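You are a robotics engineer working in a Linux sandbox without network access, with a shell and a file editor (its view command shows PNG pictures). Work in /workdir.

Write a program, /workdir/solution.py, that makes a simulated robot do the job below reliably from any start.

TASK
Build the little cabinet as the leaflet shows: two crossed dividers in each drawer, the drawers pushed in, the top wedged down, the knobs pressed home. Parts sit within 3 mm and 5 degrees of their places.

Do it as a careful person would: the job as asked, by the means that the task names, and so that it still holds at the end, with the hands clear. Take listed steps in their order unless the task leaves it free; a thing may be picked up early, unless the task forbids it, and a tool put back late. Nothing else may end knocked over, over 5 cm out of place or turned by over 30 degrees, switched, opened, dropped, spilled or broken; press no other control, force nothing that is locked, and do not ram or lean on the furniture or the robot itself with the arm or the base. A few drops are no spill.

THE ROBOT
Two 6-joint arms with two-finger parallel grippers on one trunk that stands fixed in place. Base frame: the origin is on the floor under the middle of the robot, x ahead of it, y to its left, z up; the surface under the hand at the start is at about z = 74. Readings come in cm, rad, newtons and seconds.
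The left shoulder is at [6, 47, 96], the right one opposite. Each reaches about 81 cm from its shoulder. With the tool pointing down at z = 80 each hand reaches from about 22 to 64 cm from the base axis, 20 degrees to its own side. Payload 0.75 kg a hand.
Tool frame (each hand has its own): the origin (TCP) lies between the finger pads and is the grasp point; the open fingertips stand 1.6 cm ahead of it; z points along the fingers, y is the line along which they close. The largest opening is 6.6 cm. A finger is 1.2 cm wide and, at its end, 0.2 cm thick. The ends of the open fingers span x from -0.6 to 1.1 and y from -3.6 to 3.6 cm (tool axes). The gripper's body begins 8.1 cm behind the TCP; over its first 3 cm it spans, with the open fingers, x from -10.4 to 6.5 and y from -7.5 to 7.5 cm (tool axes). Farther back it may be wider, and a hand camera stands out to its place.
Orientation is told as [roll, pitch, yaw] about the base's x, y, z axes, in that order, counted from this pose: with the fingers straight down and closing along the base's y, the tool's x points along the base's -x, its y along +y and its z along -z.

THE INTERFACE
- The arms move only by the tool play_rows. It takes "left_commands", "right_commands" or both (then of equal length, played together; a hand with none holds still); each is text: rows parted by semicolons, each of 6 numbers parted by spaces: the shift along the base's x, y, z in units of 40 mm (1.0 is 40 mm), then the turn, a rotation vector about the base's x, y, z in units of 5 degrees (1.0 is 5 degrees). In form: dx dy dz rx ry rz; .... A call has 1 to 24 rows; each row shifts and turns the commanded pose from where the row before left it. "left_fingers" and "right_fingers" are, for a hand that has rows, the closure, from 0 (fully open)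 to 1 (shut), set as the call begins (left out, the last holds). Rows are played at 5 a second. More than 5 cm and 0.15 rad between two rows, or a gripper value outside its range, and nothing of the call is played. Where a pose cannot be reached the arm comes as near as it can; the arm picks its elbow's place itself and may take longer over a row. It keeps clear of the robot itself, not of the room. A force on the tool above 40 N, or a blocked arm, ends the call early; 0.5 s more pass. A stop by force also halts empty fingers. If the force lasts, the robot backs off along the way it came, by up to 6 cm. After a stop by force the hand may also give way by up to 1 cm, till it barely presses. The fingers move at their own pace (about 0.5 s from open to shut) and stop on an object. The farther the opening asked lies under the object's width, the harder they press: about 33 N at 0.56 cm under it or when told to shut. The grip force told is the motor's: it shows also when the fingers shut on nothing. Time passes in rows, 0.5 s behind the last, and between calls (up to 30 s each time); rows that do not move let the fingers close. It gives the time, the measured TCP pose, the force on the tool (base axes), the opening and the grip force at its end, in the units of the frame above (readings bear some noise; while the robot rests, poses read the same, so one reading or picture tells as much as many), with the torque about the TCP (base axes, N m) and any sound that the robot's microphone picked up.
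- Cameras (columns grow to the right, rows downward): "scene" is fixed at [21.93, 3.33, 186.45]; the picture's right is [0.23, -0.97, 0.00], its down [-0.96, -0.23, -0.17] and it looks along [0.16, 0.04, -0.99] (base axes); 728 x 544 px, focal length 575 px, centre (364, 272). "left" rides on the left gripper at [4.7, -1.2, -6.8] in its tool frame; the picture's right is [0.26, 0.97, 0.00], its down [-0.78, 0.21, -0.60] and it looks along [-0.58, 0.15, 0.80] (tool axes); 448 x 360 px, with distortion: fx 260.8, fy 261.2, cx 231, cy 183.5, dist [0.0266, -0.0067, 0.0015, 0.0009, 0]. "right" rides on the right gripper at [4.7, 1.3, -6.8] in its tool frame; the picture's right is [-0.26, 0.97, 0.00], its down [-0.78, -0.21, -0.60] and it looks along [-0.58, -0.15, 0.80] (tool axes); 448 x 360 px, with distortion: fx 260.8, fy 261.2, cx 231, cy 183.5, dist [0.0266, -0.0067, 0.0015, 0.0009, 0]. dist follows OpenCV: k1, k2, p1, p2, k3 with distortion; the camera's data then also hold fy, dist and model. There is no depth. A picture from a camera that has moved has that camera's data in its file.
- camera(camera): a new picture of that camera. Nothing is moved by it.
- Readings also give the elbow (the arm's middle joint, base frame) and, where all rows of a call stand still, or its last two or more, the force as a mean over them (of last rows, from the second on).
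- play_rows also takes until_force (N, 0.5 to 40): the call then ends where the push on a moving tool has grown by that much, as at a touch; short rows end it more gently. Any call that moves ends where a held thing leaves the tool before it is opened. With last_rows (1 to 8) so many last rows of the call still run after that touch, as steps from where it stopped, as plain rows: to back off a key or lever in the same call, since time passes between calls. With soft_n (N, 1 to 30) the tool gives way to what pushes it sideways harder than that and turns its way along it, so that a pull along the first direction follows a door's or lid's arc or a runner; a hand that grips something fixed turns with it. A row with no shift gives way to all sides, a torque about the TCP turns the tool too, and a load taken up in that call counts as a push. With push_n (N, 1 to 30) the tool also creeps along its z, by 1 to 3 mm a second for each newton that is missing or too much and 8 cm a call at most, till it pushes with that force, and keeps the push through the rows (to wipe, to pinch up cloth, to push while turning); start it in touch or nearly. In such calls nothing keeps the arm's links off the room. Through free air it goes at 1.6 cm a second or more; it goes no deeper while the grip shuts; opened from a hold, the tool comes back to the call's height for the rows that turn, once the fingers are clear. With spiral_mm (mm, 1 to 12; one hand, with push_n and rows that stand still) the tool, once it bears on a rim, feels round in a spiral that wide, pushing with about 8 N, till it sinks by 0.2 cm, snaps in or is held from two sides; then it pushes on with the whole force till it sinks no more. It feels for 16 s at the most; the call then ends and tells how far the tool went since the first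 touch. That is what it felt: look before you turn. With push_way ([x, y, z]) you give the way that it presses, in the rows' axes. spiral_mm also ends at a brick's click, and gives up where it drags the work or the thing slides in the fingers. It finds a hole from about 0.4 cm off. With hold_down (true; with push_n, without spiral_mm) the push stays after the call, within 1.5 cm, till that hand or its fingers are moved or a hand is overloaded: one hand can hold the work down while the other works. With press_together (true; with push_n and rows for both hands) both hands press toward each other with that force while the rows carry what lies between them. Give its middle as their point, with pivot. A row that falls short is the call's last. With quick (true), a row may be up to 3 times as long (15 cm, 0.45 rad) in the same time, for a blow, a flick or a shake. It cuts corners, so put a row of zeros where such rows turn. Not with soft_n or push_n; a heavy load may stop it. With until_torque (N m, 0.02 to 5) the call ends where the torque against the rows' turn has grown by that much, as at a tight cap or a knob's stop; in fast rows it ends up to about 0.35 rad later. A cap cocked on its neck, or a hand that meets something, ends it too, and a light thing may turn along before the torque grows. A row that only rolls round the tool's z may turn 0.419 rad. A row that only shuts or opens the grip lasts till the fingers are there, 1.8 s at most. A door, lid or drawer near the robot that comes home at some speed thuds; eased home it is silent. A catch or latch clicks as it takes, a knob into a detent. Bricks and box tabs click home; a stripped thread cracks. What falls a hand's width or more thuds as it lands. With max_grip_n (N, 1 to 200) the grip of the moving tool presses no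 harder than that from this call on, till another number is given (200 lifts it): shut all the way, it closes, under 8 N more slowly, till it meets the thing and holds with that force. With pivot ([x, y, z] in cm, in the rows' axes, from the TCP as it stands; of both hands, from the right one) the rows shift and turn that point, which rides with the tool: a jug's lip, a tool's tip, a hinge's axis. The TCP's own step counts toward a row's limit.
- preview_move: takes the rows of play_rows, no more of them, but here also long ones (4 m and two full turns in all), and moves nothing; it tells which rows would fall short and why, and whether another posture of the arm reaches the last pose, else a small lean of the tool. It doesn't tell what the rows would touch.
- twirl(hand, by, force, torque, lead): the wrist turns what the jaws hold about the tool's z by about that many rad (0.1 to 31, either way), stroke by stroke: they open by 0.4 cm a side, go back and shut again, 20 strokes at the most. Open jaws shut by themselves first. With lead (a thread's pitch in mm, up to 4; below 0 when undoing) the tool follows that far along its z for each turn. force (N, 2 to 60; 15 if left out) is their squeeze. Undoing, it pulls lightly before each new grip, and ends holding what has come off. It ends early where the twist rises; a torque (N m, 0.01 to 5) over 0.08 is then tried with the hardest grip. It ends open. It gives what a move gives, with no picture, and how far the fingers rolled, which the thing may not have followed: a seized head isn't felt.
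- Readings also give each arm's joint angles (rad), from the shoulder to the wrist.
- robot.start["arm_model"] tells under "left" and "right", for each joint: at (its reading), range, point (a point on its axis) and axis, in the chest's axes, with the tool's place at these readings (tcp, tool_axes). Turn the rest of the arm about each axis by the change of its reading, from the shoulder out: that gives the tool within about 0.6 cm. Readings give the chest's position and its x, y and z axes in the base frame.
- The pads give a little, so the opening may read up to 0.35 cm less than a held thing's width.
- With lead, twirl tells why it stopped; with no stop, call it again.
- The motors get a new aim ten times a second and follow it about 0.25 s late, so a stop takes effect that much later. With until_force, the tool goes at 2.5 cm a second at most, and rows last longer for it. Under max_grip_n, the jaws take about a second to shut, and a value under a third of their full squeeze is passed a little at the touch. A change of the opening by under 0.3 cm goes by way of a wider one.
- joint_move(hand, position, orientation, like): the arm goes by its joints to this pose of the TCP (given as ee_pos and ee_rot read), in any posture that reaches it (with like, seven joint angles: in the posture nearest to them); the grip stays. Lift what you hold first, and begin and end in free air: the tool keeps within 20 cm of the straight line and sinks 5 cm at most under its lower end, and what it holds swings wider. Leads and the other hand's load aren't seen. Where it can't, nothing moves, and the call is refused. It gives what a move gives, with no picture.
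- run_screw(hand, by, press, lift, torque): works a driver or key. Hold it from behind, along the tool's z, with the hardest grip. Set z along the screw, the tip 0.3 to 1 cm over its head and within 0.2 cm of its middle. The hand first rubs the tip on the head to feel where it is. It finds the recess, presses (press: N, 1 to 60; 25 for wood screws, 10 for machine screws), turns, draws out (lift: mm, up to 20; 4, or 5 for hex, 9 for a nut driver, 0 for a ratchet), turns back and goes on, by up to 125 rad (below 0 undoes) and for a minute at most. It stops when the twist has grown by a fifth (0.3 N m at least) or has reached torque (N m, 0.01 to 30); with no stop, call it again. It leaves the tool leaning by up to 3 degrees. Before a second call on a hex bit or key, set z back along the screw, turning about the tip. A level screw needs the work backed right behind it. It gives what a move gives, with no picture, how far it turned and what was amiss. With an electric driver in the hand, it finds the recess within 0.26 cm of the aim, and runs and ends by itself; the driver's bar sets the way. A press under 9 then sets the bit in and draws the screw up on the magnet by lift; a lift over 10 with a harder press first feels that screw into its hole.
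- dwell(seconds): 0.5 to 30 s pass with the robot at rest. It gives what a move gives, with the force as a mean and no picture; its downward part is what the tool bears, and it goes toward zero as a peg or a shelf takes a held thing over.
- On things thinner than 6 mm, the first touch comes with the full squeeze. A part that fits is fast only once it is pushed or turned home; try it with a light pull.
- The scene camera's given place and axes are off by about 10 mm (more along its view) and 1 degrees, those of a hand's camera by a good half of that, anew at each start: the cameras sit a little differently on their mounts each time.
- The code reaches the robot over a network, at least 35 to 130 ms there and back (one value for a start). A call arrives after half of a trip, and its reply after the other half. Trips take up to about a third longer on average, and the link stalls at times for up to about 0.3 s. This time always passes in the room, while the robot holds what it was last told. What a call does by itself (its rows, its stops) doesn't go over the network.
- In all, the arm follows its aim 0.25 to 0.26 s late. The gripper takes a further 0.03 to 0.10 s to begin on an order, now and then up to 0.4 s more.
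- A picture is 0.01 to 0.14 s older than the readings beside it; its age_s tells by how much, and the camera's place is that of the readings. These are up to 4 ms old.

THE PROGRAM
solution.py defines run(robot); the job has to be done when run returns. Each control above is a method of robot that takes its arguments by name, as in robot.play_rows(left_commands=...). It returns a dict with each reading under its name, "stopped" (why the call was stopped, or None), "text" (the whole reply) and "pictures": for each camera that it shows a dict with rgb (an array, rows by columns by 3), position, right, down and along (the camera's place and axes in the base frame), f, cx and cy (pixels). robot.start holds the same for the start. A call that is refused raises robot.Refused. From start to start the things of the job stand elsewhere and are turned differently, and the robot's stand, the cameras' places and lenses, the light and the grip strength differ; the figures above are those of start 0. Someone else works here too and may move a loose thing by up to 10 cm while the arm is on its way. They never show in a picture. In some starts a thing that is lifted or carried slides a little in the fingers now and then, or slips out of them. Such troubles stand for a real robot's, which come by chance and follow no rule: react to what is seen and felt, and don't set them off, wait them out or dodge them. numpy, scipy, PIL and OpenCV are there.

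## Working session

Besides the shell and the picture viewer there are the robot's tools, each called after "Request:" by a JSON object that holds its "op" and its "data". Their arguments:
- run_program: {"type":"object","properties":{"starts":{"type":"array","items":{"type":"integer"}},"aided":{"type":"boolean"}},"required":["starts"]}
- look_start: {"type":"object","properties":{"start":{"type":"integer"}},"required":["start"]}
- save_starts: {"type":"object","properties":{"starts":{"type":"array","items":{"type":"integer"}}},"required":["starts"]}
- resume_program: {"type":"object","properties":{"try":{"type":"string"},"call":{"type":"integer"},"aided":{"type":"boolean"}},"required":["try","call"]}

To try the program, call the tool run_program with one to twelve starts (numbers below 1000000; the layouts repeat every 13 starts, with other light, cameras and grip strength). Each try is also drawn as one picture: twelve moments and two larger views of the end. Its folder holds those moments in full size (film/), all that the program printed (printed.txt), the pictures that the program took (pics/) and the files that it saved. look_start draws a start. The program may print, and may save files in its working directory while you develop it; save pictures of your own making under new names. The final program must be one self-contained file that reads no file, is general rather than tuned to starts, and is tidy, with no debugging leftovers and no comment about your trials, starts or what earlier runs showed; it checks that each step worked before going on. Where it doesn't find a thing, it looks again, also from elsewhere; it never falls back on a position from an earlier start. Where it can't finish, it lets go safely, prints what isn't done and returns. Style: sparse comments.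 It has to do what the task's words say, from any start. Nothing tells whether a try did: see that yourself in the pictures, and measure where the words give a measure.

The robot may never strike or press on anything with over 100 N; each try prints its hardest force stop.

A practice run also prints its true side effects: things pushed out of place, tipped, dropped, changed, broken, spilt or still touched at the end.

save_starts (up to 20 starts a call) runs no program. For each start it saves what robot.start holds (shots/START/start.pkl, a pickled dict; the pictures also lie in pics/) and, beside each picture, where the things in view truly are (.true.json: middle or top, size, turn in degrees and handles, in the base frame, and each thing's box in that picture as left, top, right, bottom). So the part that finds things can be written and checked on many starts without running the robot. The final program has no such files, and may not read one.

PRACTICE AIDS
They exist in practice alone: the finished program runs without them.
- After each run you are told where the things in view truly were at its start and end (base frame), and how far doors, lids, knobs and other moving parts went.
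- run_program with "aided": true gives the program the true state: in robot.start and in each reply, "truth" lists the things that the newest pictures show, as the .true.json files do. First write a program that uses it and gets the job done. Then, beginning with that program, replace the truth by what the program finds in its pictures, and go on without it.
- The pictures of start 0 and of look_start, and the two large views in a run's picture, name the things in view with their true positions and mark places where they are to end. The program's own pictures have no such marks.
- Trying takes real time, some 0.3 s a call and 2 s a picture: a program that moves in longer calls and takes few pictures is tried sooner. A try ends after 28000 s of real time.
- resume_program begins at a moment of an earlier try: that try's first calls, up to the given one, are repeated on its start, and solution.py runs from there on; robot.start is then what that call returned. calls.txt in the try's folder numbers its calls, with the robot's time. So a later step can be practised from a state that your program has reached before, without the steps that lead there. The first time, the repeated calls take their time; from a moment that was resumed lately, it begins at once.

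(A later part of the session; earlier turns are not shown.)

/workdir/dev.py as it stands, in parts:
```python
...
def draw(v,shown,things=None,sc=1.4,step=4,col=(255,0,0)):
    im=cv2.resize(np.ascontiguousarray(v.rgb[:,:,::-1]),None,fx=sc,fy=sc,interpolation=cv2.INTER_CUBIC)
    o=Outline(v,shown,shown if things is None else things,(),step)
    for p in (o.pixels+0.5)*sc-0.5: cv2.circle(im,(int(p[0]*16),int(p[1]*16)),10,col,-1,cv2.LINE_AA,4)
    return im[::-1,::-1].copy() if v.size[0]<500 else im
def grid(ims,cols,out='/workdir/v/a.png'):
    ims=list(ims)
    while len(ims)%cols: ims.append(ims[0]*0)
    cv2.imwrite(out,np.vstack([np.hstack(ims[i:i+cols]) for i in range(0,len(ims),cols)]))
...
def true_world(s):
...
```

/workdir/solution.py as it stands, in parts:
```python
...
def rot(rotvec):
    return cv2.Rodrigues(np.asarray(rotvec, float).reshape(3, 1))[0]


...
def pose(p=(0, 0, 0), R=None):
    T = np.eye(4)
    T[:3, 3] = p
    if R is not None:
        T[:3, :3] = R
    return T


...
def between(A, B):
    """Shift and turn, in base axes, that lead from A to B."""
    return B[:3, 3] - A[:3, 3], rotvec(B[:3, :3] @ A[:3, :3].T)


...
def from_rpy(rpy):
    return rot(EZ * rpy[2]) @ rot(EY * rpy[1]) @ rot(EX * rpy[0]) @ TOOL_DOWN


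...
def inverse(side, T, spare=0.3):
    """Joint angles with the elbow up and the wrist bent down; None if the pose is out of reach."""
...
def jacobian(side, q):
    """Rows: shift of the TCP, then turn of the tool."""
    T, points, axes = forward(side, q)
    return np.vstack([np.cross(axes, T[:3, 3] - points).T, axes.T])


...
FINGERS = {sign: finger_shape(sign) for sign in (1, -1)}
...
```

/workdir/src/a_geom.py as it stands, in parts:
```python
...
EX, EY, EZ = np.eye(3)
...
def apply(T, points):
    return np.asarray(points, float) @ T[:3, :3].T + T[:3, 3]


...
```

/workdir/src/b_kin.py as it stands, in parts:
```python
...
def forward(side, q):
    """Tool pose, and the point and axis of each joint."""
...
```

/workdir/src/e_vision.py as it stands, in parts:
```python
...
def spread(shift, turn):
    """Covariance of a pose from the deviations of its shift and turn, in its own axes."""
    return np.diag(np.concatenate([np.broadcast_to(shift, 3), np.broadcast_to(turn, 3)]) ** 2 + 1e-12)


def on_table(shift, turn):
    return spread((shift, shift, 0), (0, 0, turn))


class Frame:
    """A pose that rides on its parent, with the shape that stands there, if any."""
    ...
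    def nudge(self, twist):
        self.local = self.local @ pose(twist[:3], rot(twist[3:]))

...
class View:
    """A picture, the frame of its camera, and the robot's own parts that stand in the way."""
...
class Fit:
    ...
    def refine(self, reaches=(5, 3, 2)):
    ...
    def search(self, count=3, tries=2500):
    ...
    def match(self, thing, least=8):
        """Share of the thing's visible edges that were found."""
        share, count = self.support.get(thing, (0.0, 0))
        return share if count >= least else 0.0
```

```bash
cd /workdir; ls -l --time-style=full-iso runs/006*/log.pkl runs/006*/solution.py runs/006*/film.png; cat > k1.py <<'EOF'
exec(open('dev.py').read())
MOUNT={'left':pose((4.745,-1.233,-6.853),rot([-0.5436,-0.4188,1.264])),'right':pose((4.745,1.233,-6.853),rot([-0.4481,-0.5825,1.7588]))}
def toolT(r,h): return pose(r[h+'_ee_pos'],from_rpy(r[h+'_ee_rot']))
def fingers(tool,gap): return [Frame(pose((0,sg*gap/2,0)),tool,FINGERS[sg]) for sg in (1,-1)]
for s in (4,2,10):
  log,scene=pickle.load(open(f'runs/006_start{s}/log.pkl','rb'))
  W=true_world(s);views=[];data=[];ims=[]
  for h in ('left','right'):
    L=[l for l in log if l[0]==h]
    cam=Frame(MOUNT[h].copy());F=fingers(None,6.6)
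    t=time.time()
    f=Fit([View(l[2],cam) for l in L[:4]],F,[],{cam:spread(0.6,0.007)}).search()
    print(s,h,'mount',*between(MOUNT[h],cam.local),[f.match(x) for x in F],time.time()-t)
    last=np.zeros(6)
    for h,r,p,cmd in L:
        T0=toolT(r,h);q=inverse(h,T0,0);J=jacobian(h,q)
        tool=Frame(T0.copy());c=Frame(cam.local,tool);v=View(p,c,fingers(tool,6.6))
        Jl=np.kron(np.eye(2),T0[:3,:3].T)@J
        tool.nudge(Jl@last)
        t=time.time()
        first=not np.any(last)
        f=Fit([v],W,W,{tool:Jl@np.diag([.04]*6 if first else [.015]*6)**2@Jl.T+spread(0.4,0.01)}).search(count=6 if first else 3,tries=10000 if first else 2500)
        n=sum(x[1] for x in f.support.values());m=sum(x[0]*x[1] for x in f.support.values())/max(n,1)
        if m>0.55: last=np.linalg.solve(J.T@np.diag([1,1,1,900,900,900])@J+np.eye(6)*30,J.T@np.diag([1,1,1,900,900,900])@np.r_[between(T0,tool.T)])
        if s==4: print(np.r_[between(T0,tool.T)],last,n,round(m,2),round(time.time()-t,2))
        if m>0.55: views.append(v);data.append((h,r,cmd,tool,cam.local))
        else: ims.append(draw(v,W,sc=1))
  free={d[3]:spread(1,0.05) for d in data}
  for w in W:
    free[w]=on_table(0.04,0.006) if w.parent is None else spread(0.05,0.02)
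  f=Fit(views,W,W,free,step=8).refine((3,2,2))
  print(len(data),[(w.name,np.round(f.match(w),2)) for w in W])
  pickle.dump([(h,r,cmd,tool.T,m,f.covariance[6*i:6*i+6,6*i:6*i+6]) for i,(h,r,cmd,tool,m) in enumerate(data)],open(f'v/kin{s}.pkl','wb'))
  if ims: grid(ims[:8],4,f'v/bad{s}.png')
EOF
time python3 k1.py
```

```text
-rw-r--r-- 1 agent agent  1326765 1970-01-01 00:00:00.000000000 +0000 runs/006_start10/film.png
-rw-r--r-- 1 agent agent 30365058 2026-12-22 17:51:55.302515277 +0000 runs/006_start10/log.pkl
-rw-r--r-- 1 agent agent    16080 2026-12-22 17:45:13.874011530 +0000 runs/006_start10/solution.py
-rw-r--r-- 1 agent agent  1361259 1970-01-01 00:00:00.000000000 +0000 runs/006_start2/film.png
-rw-r--r-- 1 agent agent 30365026 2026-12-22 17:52:14.714514406 +0000 runs/006_start2/log.pkl
-rw-r--r-- 1 agent agent    16080 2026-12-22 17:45:15.384217733 +0000 runs/006_start2/solution.py
-rw-r--r-- 1 agent agent  1377052 1970-01-01 00:00:00.000000000 +0000 runs/006_start4/film.png
-rw-r--r-- 1 agent agent 30364945 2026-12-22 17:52:12.822514491 +0000 runs/006_start4/log.pkl
-rw-r--r-- 1 agent agent    16080 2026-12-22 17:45:15.539320617 +0000 runs/006_start4/solution.py
4 left mount [-0.209  0.331  0.034] [-0.005  0.011 -0.002] [0.8980395076677535, 0.8718450795571276] 1.081329584121704
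[-0.063  0.415 -0.006 -0.019  0.042  0.079] [ 0.026  0.013 -0.021 -0.043  0.038 -0.035] 847 0.77 0.76
[ 0.375 -0.218  0.287 -0.048  0.067  0.064] [ 0.024  0.026 -0.023 -0.044  0.044 -0.04 ] 372 0.75 0.29
[-0.043  0.13   0.199 -0.017  0.05   0.074] [ 0.034  0.016 -0.018 -0.041  0.036 -0.029] 827 0.78 0.38
[ 0.022  0.093 -0.019 -0.032  0.048  0.073] [ 0.025  0.018 -0.02  -0.043  0.035 -0.037] 649 0.78 0.34
[ 0.085  0.721  0.048 -0.001  0.048  0.084] [ 0.032 -0.    -0.004 -0.044  0.03  -0.032] 734 0.76 0.37
[ 0.194 -0.132  0.073 -0.049  0.054  0.07 ] [ 0.027  0.025 -0.021 -0.049  0.037 -0.029] 942 0.79 0.43
[ 0.263  0.067  0.236 -0.033  0.085  0.063] [ 0.03   0.003 -0.015 -0.055  0.052 -0.03 ] 505 0.73 0.33
[ 0.227  0.139 -0.229 -0.048  0.059  0.078] [ 0.023  0.019 -0.018 -0.066  0.031 -0.02 ] 797 0.73 0.43
[-0.022  0.605  0.099 -0.006  0.047  0.08 ] [ 0.025  0.001 -0.005 -0.041  0.031 -0.038] 704 0.77 0.39
[ 0.705 -0.225  0.588 -0.048  0.056  0.061] [ 0.014  0.02  -0.026 -0.037  0.044 -0.054] 800 0.76 0.42
[-0.018  0.336  0.042 -0.026  0.043  0.076] [ 0.027  0.013 -0.02  -0.047  0.036 -0.031] 694 0.78 0.39
[ 0.039  0.312  0.034 -0.016  0.057  0.085] [ 0.031  0.01  -0.013 -0.052  0.036 -0.025] 668 0.79 0.39
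[ 1.059  1.298 -0.107 -0.041  0.025  0.099] [ 0.035  0.002 -0.007 -0.037  0.013 -0.042] 812 0.78 0.44
[ 0.127  0.669 -0.183 -0.024  0.051  0.088] [ 0.03   0.008 -0.011 -0.056  0.029 -0.021] 642 0.7 0.35
[-0.01   0.272  0.11  -0.016  0.06   0.081] [ 0.034  0.011 -0.013 -0.049  0.037 -0.026] 607 0.78 0.38
[-0.107  0.305 -0.116 -0.021  0.048  0.083] [ 0.042  0.015 -0.011 -0.045  0.024 -0.023] 646 0.78 0.39
[ 0.179  0.027 -0.047 -0.04   0.054  0.082] [ 0.022  0.02  -0.026 -0.047  0.043 -0.038] 711 0.73 0.42
[ 0.05   0.488  0.3   -0.007  0.059  0.079] [ 0.031  0.008 -0.019 -0.049  0.047 -0.029] 545 0.75 0.35
[ 0.631 -0.169  0.511 -0.058  0.056  0.057] [ 0.016  0.019 -0.028 -0.038  0.047 -0.052] 729 0.75 0.39
[ 1.058 -0.049  0.548 -0.076  0.033  0.056] [ 0.012  0.021 -0.031 -0.033  0.045 -0.06 ] 538 0.76 0.35
[0.001 0.45  0.234 0.002 0.053 0.079] [ 0.028  0.005 -0.009 -0.042  0.037 -0.036] 745 0.77 0.39
[-0.049  0.087  0.06  -0.016  0.041  0.084] [ 0.023  0.016 -0.021 -0.04   0.037 -0.038] 780 0.77 0.38
[ 0.01   0.251  0.041 -0.025  0.047  0.078] [ 0.024  0.016 -0.024 -0.045  0.041 -0.037] 596 0.79 0.35
[ 0.221  0.565 -0.105 -0.022  0.074  0.076] [ 0.028  0.003 -0.008 -0.067  0.036 -0.016] 673 0.78 0.4
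[ 0.755 -0.19   0.394 -0.069  0.041  0.062] [ 0.014  0.021 -0.028 -0.037  0.042 -0.054] 590 0.79 0.36
[ 0.069  0.038  0.122 -0.033  0.055  0.071] [ 0.019  0.016 -0.025 -0.044  0.043 -0.041] 727 0.73 0.4
[-0.028  0.478  0.063 -0.02   0.045  0.07 ] [ 0.025  0.011 -0.02  -0.044  0.037 -0.037] 542 0.83 0.35
[-0.076  0.287  0.191 -0.006  0.052  0.079] [ 0.032  0.009 -0.011 -0.041  0.035 -0.032] 867 0.8 0.43
[ 0.415  1.002 -0.37  -0.032  0.03   0.098] [ 0.038  0.018 -0.012 -0.046  0.01  -0.027] 601 0.77 0.35
[ 0.042  0.443  0.114 -0.019  0.056  0.081] [ 0.032  0.009 -0.017 -0.052  0.04  -0.024] 618 0.74 0.37
4 right mount [-0.293  0.146  0.906] [-0.005 -0.004  0.009] [0.905286427654037, 0.947610998291251] 0.9334797859191895
[-0.532  0.605 -0.193  0.075 -0.005  0.001] [-0.006 -0.029  0.041  0.052 -0.059 -0.011] 964 0.78 0.75
[-0.299  0.41   0.404  0.073 -0.01   0.003] [-0.008 -0.031  0.047  0.049 -0.059 -0.015] 672 0.77 0.33
[-0.532  0.62   0.166  0.073  0.01   0.003] [-0.004 -0.026  0.036  0.051 -0.055 -0.01 ] 797 0.8 0.37
[ 0.53   0.019  0.496  0.03  -0.042 -0.053] [-0.012 -0.03   0.021  0.043 -0.041 -0.014] 445 0.79 0.28
[-0.328  0.445  0.468  0.065  0.009 -0.014] [ 0.    -0.018  0.026  0.036 -0.058  0.002] 530 0.83 0.32
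[-0.81   0.582 -0.139  0.059  0.029  0.002] [ 0.001 -0.016  0.023  0.046 -0.048 -0.001] 803 0.78 0.37
[-0.615  0.751  0.046  0.065  0.011 -0.018] [ 0.002 -0.018  0.02   0.051 -0.047 -0.005] 463 0.88 0.32
[-0.175  0.616  0.647  0.064  0.003 -0.026] [ 0.002 -0.017  0.019  0.04  -0.053 -0.   ] 655 0.81 0.35
[-0.134  0.514  0.791  0.06   0.005 -0.028] [ 0.003 -0.018  0.013  0.036 -0.045  0.006] 780 0.81 0.37
[-0.961  0.132 -0.186  0.038  0.042  0.001] [ 0.004 -0.013  0.02   0.027 -0.039  0.017] 511 0.8 0.33
[-0.761  0.726  0.249  0.062  0.017 -0.011] [ 0.007 -0.018  0.017  0.043 -0.044  0.004] 770 0.84 0.38
[-0.571  0.596  0.139  0.075  0.012  0.01 ] [-0.004 -0.027  0.04   0.052 -0.056 -0.012] 792 0.78 0.34
[-0.229  0.554  0.198  0.066 -0.026 -0.021] [-0.004 -0.03   0.032  0.05  -0.054 -0.013] 945 0.81 0.33
[-0.549  0.72   0.17   0.064  0.007 -0.015] [ 0.002 -0.018  0.022  0.044 -0.049  0.   ] 733 0.79 0.32
[-0.622  0.738  0.152  0.072  0.015 -0.   ] [-0.001 -0.022  0.029  0.05  -0.055 -0.008] 609 0.83 0.3
[-0.866  0.635 -0.017  0.055  0.038  0.008] [ 0.001 -0.015  0.017  0.049 -0.045 -0.003] 606 0.82 0.28
[-0.27   0.455  0.467  0.057 -0.009 -0.017] [ 0.004 -0.024  0.017  0.035 -0.036  0.006] 670 0.79 0.28
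[-0.548  0.714  0.309  0.064  0.005 -0.02 ] [ 0.005 -0.02   0.021  0.044 -0.049  0.003] 777 0.83 0.29
[-0.396  0.661  0.211  0.069 -0.004 -0.014] [-0.002 -0.023  0.027  0.049 -0.052 -0.008] 934 0.79 0.4
[-0.381  0.72   0.01   0.072 -0.001 -0.004] [-0.005 -0.022  0.028  0.051 -0.05  -0.012] 687 0.79 0.27
[-0.848  0.663 -0.051  0.058  0.031  0.001] [ 0.002 -0.015  0.018  0.048 -0.045 -0.002] 792 0.81 0.29
[-0.498  0.477  0.465  0.061  0.02  -0.004] [-0.    -0.018  0.024  0.037 -0.052  0.003] 407 0.78 0.24
[-0.476  0.63   0.311  0.067  0.004 -0.018] [ 0.002 -0.022  0.023  0.046 -0.049 -0.001] 810 0.82 0.32
[-0.813  0.712  0.052  0.063  0.032 -0.005] [ 0.001 -0.015  0.02   0.051 -0.05  -0.005] 517 0.83 0.25
[-0.535  0.697  0.128  0.067  0.006 -0.002] [-0.    -0.021  0.026  0.047 -0.051 -0.007] 731 0.79 0.28
[-0.412  0.683  0.21   0.067 -0.009 -0.015] [ 0.001 -0.026  0.024  0.048 -0.047 -0.006] 882 0.82 0.33
[-0.929  0.49  -0.338  0.051  0.038  0.   ] [ 0.003 -0.013  0.018  0.047 -0.042 -0.   ] 712 0.79 0.27
[-0.501  0.718  0.105  0.073  0.005 -0.01 ] [-0.003 -0.023  0.03   0.052 -0.055 -0.01 ] 866 0.82 0.39
[-0.656  0.655 -0.137  0.074  0.005  0.003] [-0.003 -0.027  0.032  0.053 -0.052 -0.009] 657 0.79 0.33
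[-0.851  0.772  0.114  0.061  0.026 -0.01 ] [ 0.006 -0.014  0.015  0.047 -0.045  0.002] 681 0.85 0.34
60 [('rack', np.float64(0.86)), ('sideL', np.float64(0.76)), ('sideR', np.float64(0.76)), ('back', np.float64(0.87)), ('foot', np.float64(0.89)), ('top', np.float64(0.87)), ('drawer', np.float64(0.8)), ('drawer', np.float64(0.78)), ('drawer', np.float64(0.76)), ('drack', np.float64(0.76)), ('div', np.float64(0.9)), ('div', np.float64(0.88)), ('div', np.float64(0.89)), ('div', np.float64(0.88)), ('div', np.float64(0.86)), ('div', np.float64(0.9))]
2 left mount [ 0.462 -0.294 -1.171] [-0.003 -0.004 -0.002] [0.9029092206827676, 0.9234125133000952] 0.6506772041320801
2 right mount [-0.02   0.334  0.105] [-0.003 -0.005  0.003] [0.8573287831793379, 0.8828958120546637] 0.778954029083252
60 [('rack', np.float64(0.82)), ('sideL', np.float64(0.73)), ('sideR', np.float64(0.73)), ('back', np.float64(0.89)), ('foot', np.float64(0.87)), ('top', np.float64(0.87)), ('drawer', np.float64(0.82)), ('drawer', np.float64(0.81)), ('drawer', np.float64(0.74)), ('drack', np.float64(0.76)), ('div', np.float64(0.89)), ('div', np.float64(0.88)), ('div', np.float64(0.87)), ('div', np.float64(0.91)), ('div', np.float64(0.87)), ('div', np.float64(0.9))]
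10 left mount [0.201 0.016 0.147] [-0.01  -0.005 -0.006] [0.9148151412597353, 0.9276689693970841] 0.6392920017242432
10 right mount [-0.119  0.322  0.159] [ 0.01  -0.002 -0.001] [0.8316482838740029, 0.8325198422481607] 0.6304628849029541
60 [('rack', np.float64(0.83)), ('sideL', np.float64(0.68)), ('sideR', np.float64(0.66)), ('back', np.float64(0.86)), ('foot', np.float64(0.88)), ('top', np.float64(0.82)), ('drawer', np.float64(0.78)), ('drawer', np.float64(0.79)), ('drawer', np.float64(0.75)), ('drack', np.float64(0.81)), ('div', np.float64(0.87)), ('div', np.float64(0.87)), ('div', np.float64(0.87)), ('div', np.float64(0.91)), ('div', np.float64(0.86)), ('div', np.float64(0.87))]
real	1m26.766s
user	2m24.822s
sys	0m4.157s
```

```bash
cd /workdir; cat > k2.py <<'EOF'
exec(open('dev.py').read())
def toolT(r,h): return pose(r[h+'_ee_pos'],from_rpy(r[h+'_ee_rot']))
def grav(h,q):
    T,P,A=forward(h,q)
    ms=[(0.8,0.5*(P[1]+P[2])+0.15*(P[2]-P[1]),1),(0.73,0.5*(P[2]+P[3]),2),(0.95,apply(T,[-0.8,0,-11]),5)]
    return np.array([sum(m*9.81*np.cross(c-P[j],-EZ)@A[j]/100 for m,c,k in ms if k>=j) for j in range(6)])
import matplotlib
matplotlib.use('Agg')
import matplotlib.pyplot as plt
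fig,ax=plt.subplots(6,6,figsize=(19,14))
row=0
for s in (4,2,10):
  D=pickle.load(open(f'v/kin{s}.pkl','rb'))
  for h in ('left','right'):
    Q=[];DQ=[];G=[]
    for hh,r,cmd,T,m,C in D:
        if hh!=h: continue
        q=inverse(h,toolT(r,h),0);qt=inverse(h,T,-0.0)
        if qt is None: continue
        Q.append(q);DQ.append(qt-q);G.append(grav(h,q))
    Q,DQ,G=map(np.array,(Q,DQ,G))
    print(s,h,DQ.mean(0),DQ.std(0))
    for j in range(6):
        ax[row,j].scatter(G[:,j] if j else Q[:,0],DQ[:,j]*1000,c=Q[:,j]);ax[row,j].set_title(f'{s} {h} {j}',fontsize=8)
    row+=1
plt.tight_layout();plt.savefig('v/a.png',dpi=90)
EOF
python3 k2.py
```

```text
Traceback (most recent call last):
  File "/workdir/k2.py", line 7, in <module>
    import matplotlib
ModuleNotFoundError: No module named 'matplotlib'
```

```bash
cd /workdir; cat >> dev.py <<'EOF'
def scatter(x,y,title='',w=300,h=220,c=None,yl=None,line=False):
    im=np.full((h,w,3),255,np.uint8);x=np.array(x,float);y=np.array(y,float)
    x0,x1=x.min(),x.max()+1e-9;y0,y1=yl or (y.min(),y.max()+1e-9)
    P=np.c_[10+(x-x0)/(x1-x0)*(w-20),h-20-(y-y0)/(y1-y0)*(h-40)].astype(int)
    col=np.zeros((len(x),3)) if c is None else cv2.applyColorMap((255*(np.array(c,float)-np.min(c))/(np.ptp(np.array(c,float))+1e-9)).astype(np.uint8)[:,None],cv2.COLORMAP_JET)[:,0]
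    for p,k in zip(P,col): cv2.circle(im,tuple(map(int,p)),2,tuple(map(int,k)),-1)
    if line: cv2.polylines(im,[P.astype(np.int32)],False,(0,0,0))
    cv2.putText(im,f'{title} y[{y0:.3g},{y1:.3g}]',(3,12),0,0.4,(0,0,200),1);cv2.putText(im,f'x[{x0:.3g},{x1:.3g}]',(3,h-4),0,0.4,(0,0,200),1)
    cv2.rectangle(im,(0,0),(w-1,h-1),(150,150,150));return im
EOF
cat > k2.py <<'EOF'
exec(open('dev.py').read())
def toolT(r,h): return pose(r[h+'_ee_pos'],from_rpy(r[h+'_ee_rot']))
def grav(h,q):
    T,P,A=forward(h,q)
    ms=[(0.8,0.5*(P[1]+P[2])+0.15*(P[2]-P[1]),1),(0.73,0.5*(P[2]+P[3]),2),(0.95,apply(T,[-0.8,0,-11]),5)]
    return np.array([sum(m*9.81*np.cross(c-P[j],-EZ)@A[j]/100 for m,c,k in ms if k>=j) for j in range(6)])
ims=[];ims2=[]
for s in (4,2,10):
  D=pickle.load(open(f'v/kin{s}.pkl','rb'))
  for h in ('left','right'):
    Q=[];DQ=[];G=[];E=[]
    for hh,r,cmd,T,m,C in D:
        if hh!=h: continue
        q=inverse(h,toolT(r,h),0);qt=inverse(h,T,-0.0)
        if qt is None: continue
        Q.append(q);DQ.append(qt-q);G.append(grav(h,q));E.append(q-inverse(h,cmd))
    Q,DQ,G,E=map(np.array,(Q,DQ,G,E));S=np.sign(np.diff(Q,axis=0,prepend=Q[:1]))
    print(s,h,DQ.mean(0),DQ.std(0))
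    for j in range(6):
        ims.append(scatter(G[:,j] if j else Q[:,0],DQ[:,j]*1000,f'{s}{h[0]} {j}',c=S[:,j],h=170))
        ims2.append(scatter(G[:,j] if j else Q[:,0],E[:,j]*1000,f'{s}{h[0]} {j}',c=S[:,j],h=170))
grid(ims,6);grid(ims2,6,'v/b.png')
EOF
python3 k2.py
```

```text
4 left [ 0.029  0.013 -0.019 -0.05   0.039 -0.031] [0.009 0.007 0.009 0.018 0.009 0.022]
4 right [-0.002 -0.027  0.036  0.05  -0.057 -0.008] [0.005 0.01  0.019 0.006 0.011 0.009]
2 left [ 0.007  0.018 -0.022 -0.003  0.034  0.047] [0.006 0.003 0.006 0.008 0.005 0.011]
2 right [-0.026 -0.003  0.001  0.06   0.016  0.01 ] [0.002 0.003 0.005 0.003 0.004 0.004]
10 left [ 0.018 -0.001  0.004 -0.04  -0.001  0.051] [0.003 0.003 0.005 0.006 0.005 0.006]
10 right [-0.009  0.019 -0.026 -0.013  0.046  0.033] [0.004 0.008 0.015 0.005 0.01  0.008]
```

View /workdir/v/a.png

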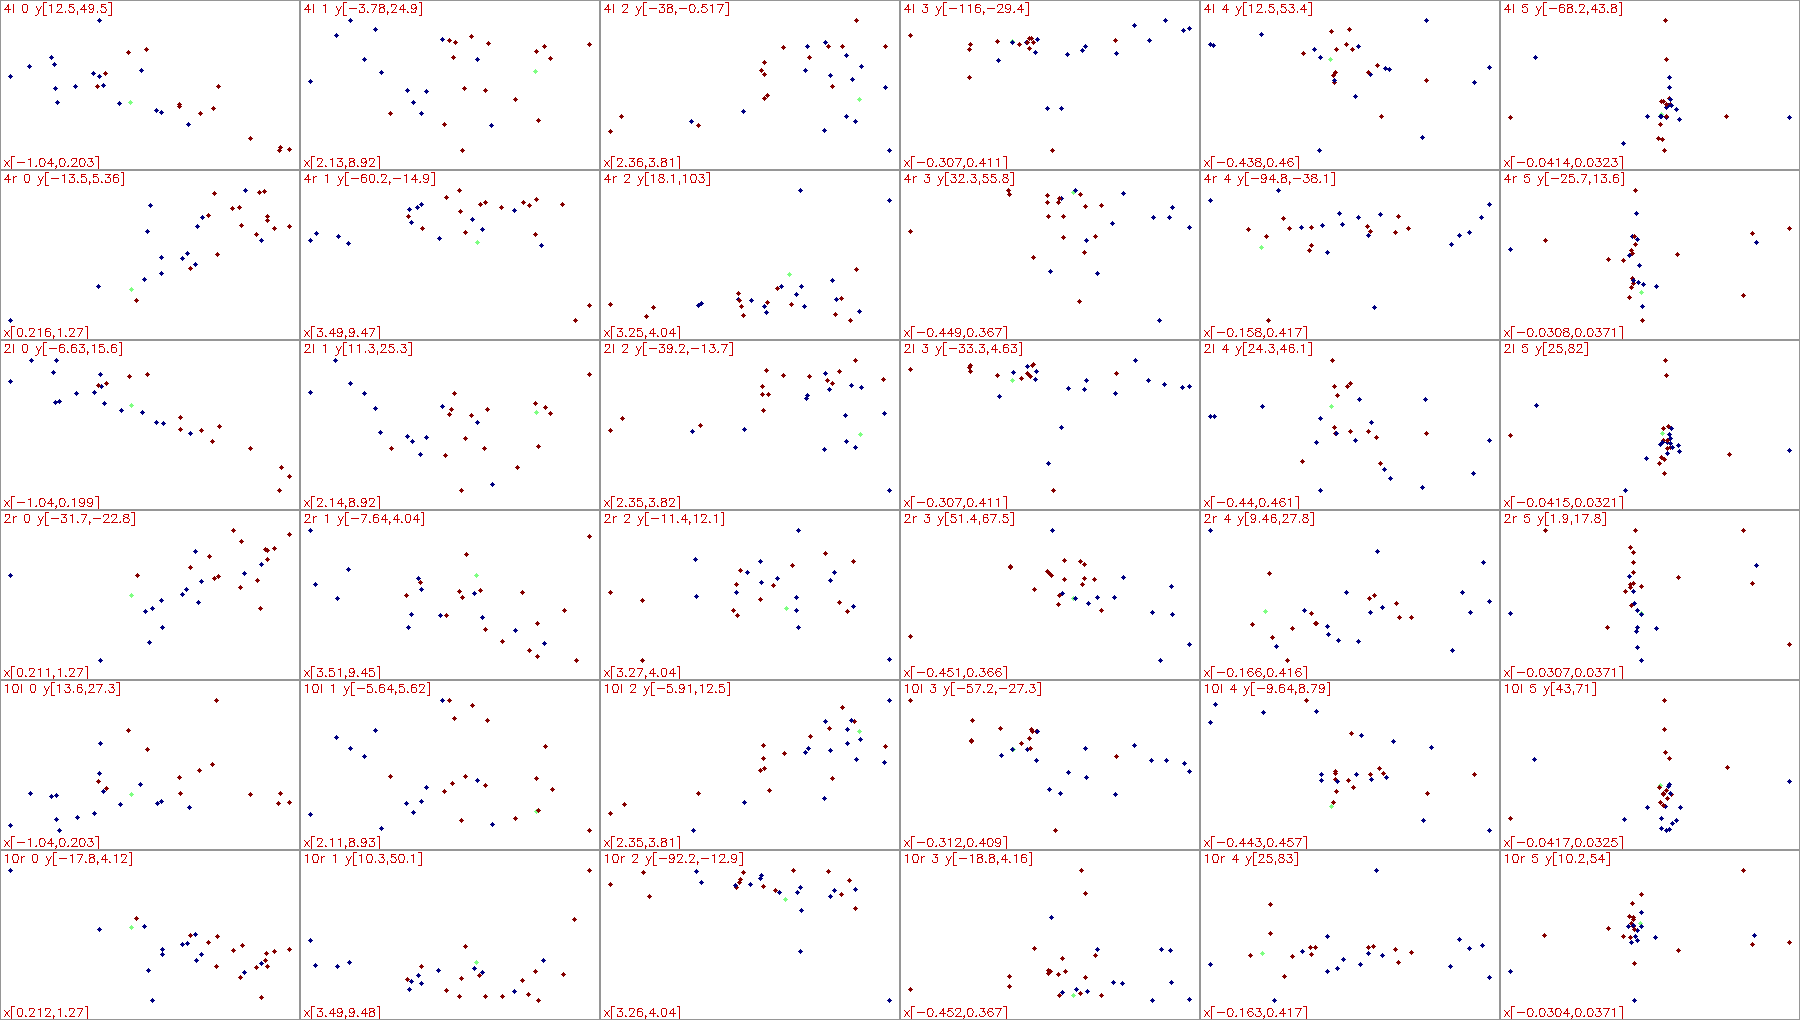

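View /workdir/v/b.png

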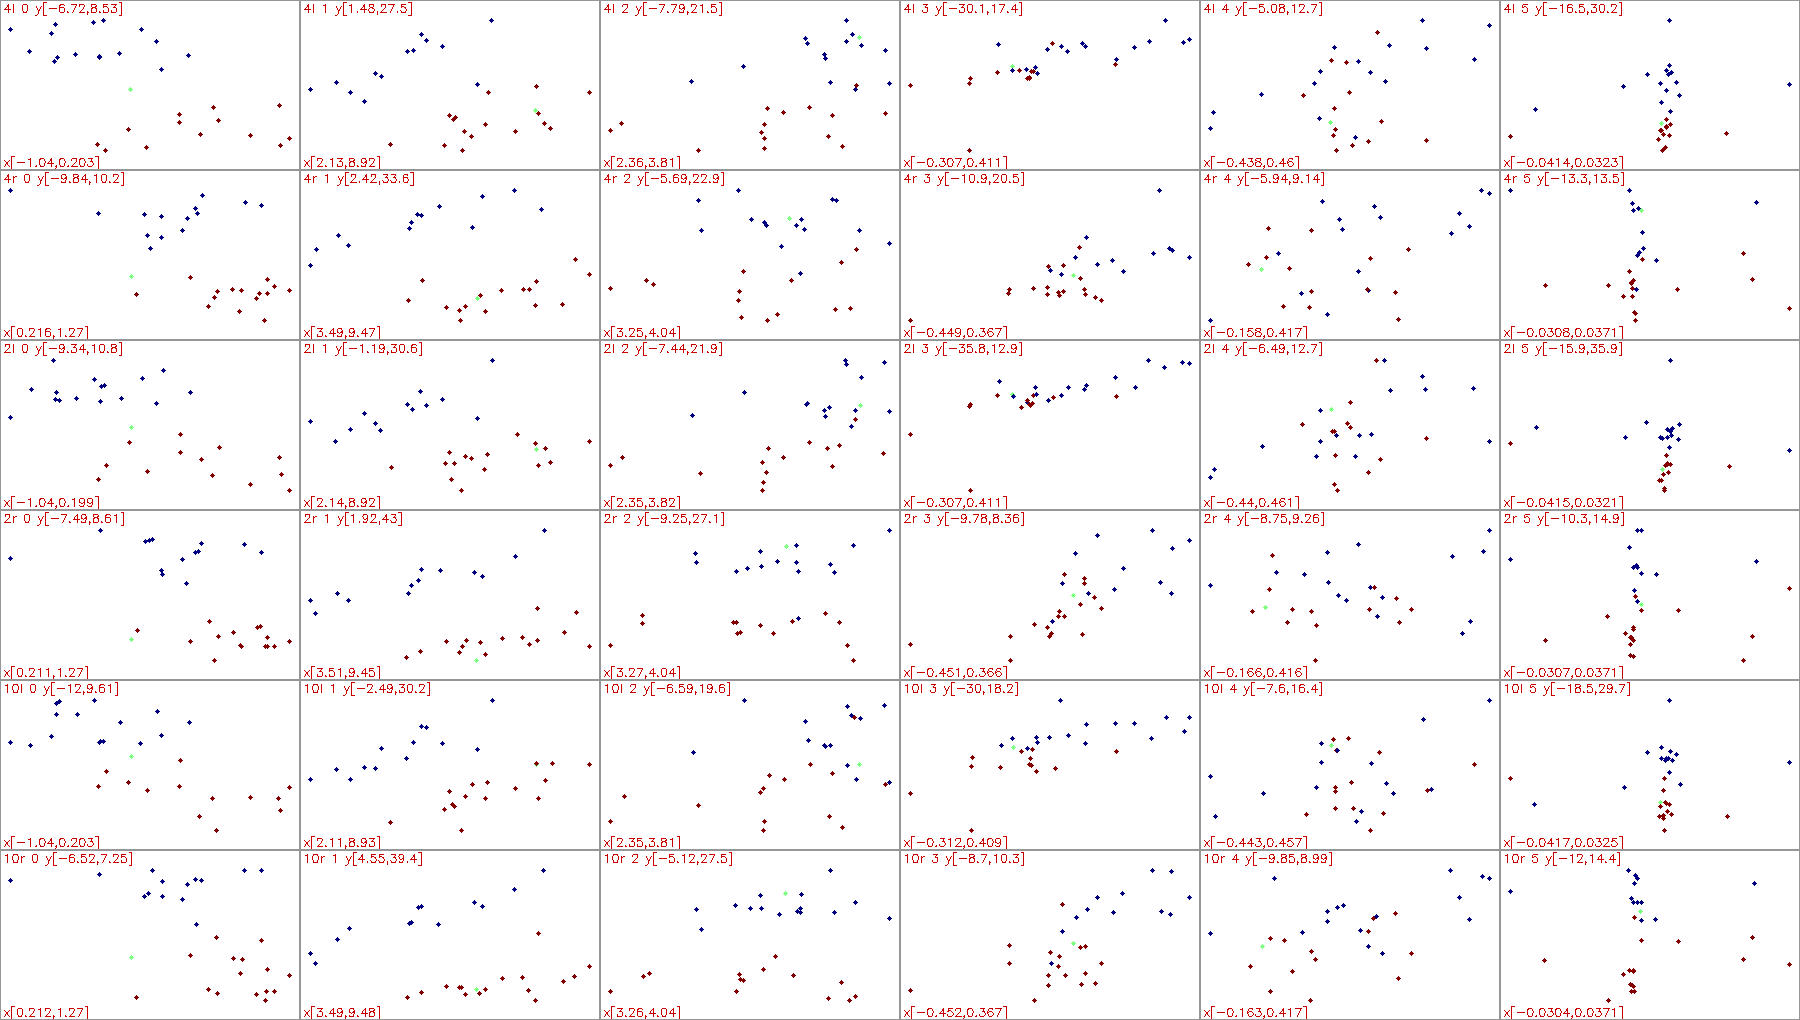

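```bash
cd /workdir && ls -la && cat src/a_geom.py src/b_kin.py
```

```text
total 120
drwxr-xr-x  8 agent agent  4096 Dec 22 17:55 .
drwxr-xr-x 22 root  root   4096 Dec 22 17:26 ..
-rw-r--r--  1 agent agent   258 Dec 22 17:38 build.py
-rw-r--r--  1 agent agent  3034 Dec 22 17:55 dev.py
-rw-r--r--  1 agent agent  2108 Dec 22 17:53 k1.py
-rw-r--r--  1 agent agent  1077 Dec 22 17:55 k2.py
-rw-r--r--  1 agent agent  1255 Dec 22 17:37 m1.py
-rw-r--r--  1 agent agent  1350 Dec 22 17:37 m2.py
-rw-r--r--  1 agent agent   424 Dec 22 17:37 m3.py
-rw-r--r--  1 agent agent  1169 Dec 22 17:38 m4.py
-rw-r--r--  1 agent agent  3763 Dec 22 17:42 m5.py
-rw-r--r--  1 agent agent  7592 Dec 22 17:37 meas.py
drwxr-xr-x  2 agent agent  4096 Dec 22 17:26 pics
drwxr-xr-x  9 agent agent  4096 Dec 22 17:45 runs
-rw-r--r--  1 agent agent   709 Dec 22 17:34 sheet.py
drwxr-xr-x 15 agent agent  4096 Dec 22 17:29 shots
-rw-r--r--  1 agent agent 16080 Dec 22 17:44 solution.py
drwxr-xr-x  2 agent agent  4096 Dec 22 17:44 src
drwxr-xr-x  3 agent agent  4096 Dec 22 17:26 start0
-rw-r--r--  1 agent agent   346 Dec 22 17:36 t1.py
-rw-r--r--  1 agent agent   446 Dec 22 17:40 t2.py
-rw-r--r--  1 agent agent   335 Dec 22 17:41 t3.py
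-rw-r--r--  1 agent agent  1535 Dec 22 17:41 t4.py
drwxr-xr-x  2 agent agent  4096 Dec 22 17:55 v
-rw-r--r--  1 agent agent  1603 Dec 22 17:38 x1.py
-rw-r--r--  1 agent agent  2102 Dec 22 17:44 x2.py
import itertools
import math

import cv2
import numpy as np
from scipy import ndimage
from scipy.spatial import ConvexHull

# Lengths are in cm and angles in rad. A pose is a 4 x 4 matrix.

EX, EY, EZ = np.eye(3)
DEG = math.pi / 180
TOOL_DOWN = np.diag([-1.0, 1.0, -1.0])


def vec(*values):
    return np.array(values, float)


def unit(v):
    return v / np.linalg.norm(v)


def norm(v):
    return float(np.linalg.norm(v))


def wrap(angle, period=2 * math.pi):
    return (angle + period / 2) % period - period / 2


def rot(rotvec):
    return cv2.Rodrigues(np.asarray(rotvec, float).reshape(3, 1))[0]


def rotvec(R):
    w = 0.5 * vec(R[2, 1] - R[1, 2], R[0, 2] - R[2, 0], R[1, 0] - R[0, 1])
    sin, cos = norm(w), 0.5 * (np.trace(R) - 1)
    if sin < 1e-7:
        return w if cos > 0 else cv2.Rodrigues(np.ascontiguousarray(R))[0].ravel()
    return w * math.atan2(sin, cos) / sin


def pose(p=(0, 0, 0), R=None):
    T = np.eye(4)
    T[:3, 3] = p
    if R is not None:
        T[:3, :3] = R
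    return T


def flat(x, y, z, yaw=0.0):
    return pose((x, y, z), rot(EZ * yaw))


def inv(T):
    return pose(-T[:3, :3].T @ T[:3, 3], T[:3, :3].T)


def apply(T, points):
    return np.asarray(points, float) @ T[:3, :3].T + T[:3, 3]


def yaw_of(T):
    return math.atan2(T[1, 0], T[0, 0])


def tilt_of(T):
    return math.acos(np.clip(T[2, 2], -1, 1))


def moved(T, shift=(0, 0, 0), turn=(0, 0, 0), about=None):
    """T turned about a point (its origin if none is given) and shifted, in base axes."""
    R = rot(turn)
    c = T[:3, 3] if about is None else np.asarray(about, float)
    return pose(c + R @ (T[:3, 3] - c) + shift, R @ T[:3, :3])


def between(A, B):
    """Shift and turn, in base axes, that lead from A to B."""
    return B[:3, 3] - A[:3, 3], rotvec(B[:3, :3] @ A[:3, :3].T)


def blend(A, B, share):
    shift, turn = between(A, B)
    return moved(A, shift * share, turn * share)


def from_rpy(rpy):
    return rot(EZ * rpy[2]) @ rot(EY * rpy[1]) @ rot(EX * rpy[0]) @ TOOL_DOWN


def to_rpy(R):
    M = R @ TOOL_DOWN
    return [math.atan2(M[2, 1], M[2, 2]), -math.asin(np.clip(M[2, 0], -1, 1)), math.atan2(M[1, 0], M[0, 0])]


def tool_axes(heading, lean=0.0, roll=0.0):
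    """Fingers down, then leant so that they point along the heading, then rolled about themselves."""
    return rot(EZ * heading) @ rot(-EY * lean) @ TOOL_DOWN @ rot(EZ * roll)
UPPER_ARM, UPPER_BEND, FOREARM, HAND_LENGTH = math.hypot(5.955, 30.0), math.atan2(5.955, 30.0), 30.0, 19.98
SHOULDER = {"left": vec(6, 47, 96), "right": vec(6, -47, 96)}
JOINT_LOW = vec(-3.05, -1.81, 0.04, -3.05, -1.83, -3.05)
JOINT_HIGH = vec(3.05, 1.22, 3.10, 3.05, 2.19, 3.05)
JOINT_SIGN = {"left": vec(-1, 1, 1, -1, 1, -1), "right": np.ones(6)}


def forward(side, q):
    """Tool pose, and the point and axis of each joint."""
    R0 = rot(EZ * q[0])
    R1 = R0 @ rot(EY * (q[1] + UPPER_BEND))
    R2 = R0 @ rot(EY * (q[1] + q[2]))
    R3 = R2 @ rot(EZ * q[3])
    R4 = R3 @ rot(EY * q[4])
    shoulder = SHOULDER[side]
    elbow = shoulder + R1[:, 2] * UPPER_ARM
    wrist = elbow + R2[:, 2] * FOREARM
    T = pose(wrist + R4[:, 2] * HAND_LENGTH, R4 @ rot(EZ * q[5]))
    return (T, np.array([shoulder, shoulder, elbow, wrist, wrist, wrist]),
            np.array([EZ, R0[:, 1], R0[:, 1], R2[:, 2], R3[:, 1], R4[:, 2]]))


def inverse(side, T, spare=0.3):
    """Joint angles with the elbow up and the wrist bent down; None if the pose is out of reach."""
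    w = T[:3, 3] - HAND_LENGTH * T[:3, 2] - SHOULDER[side]
    span = norm(w)
    if not 14 < span < UPPER_ARM + FOREARM - spare:
        return None
    bend = math.acos((span ** 2 - UPPER_ARM ** 2 - FOREARM ** 2) / (2 * UPPER_ARM * FOREARM))
    q0 = math.atan2(w[1], w[0])
    q1 = (math.atan2(math.hypot(w[0], w[1]), w[2]) - UPPER_BEND
          - math.atan2(FOREARM * math.sin(bend), UPPER_ARM + FOREARM * math.cos(bend)))
    q2 = bend + UPPER_BEND
    M = (rot(EZ * q0) @ rot(EY * (q1 + q2))).T @ T[:3, :3]
    q = vec(q0, q1, q2, math.atan2(M[1, 2], M[0, 2]), math.acos(np.clip(M[2, 2], -1, 1)),
            math.atan2(M[2, 1], -M[2, 0]))
    return q if np.all(q > JOINT_LOW) and np.all(q < JOINT_HIGH) else None


def jacobian(side, q):
    """Rows: shift of the TCP, then turn of the tool."""
    T, points, axes = forward(side, q)
    return np.vstack([np.cross(axes, T[:3, 3] - points).T, axes.T])
```

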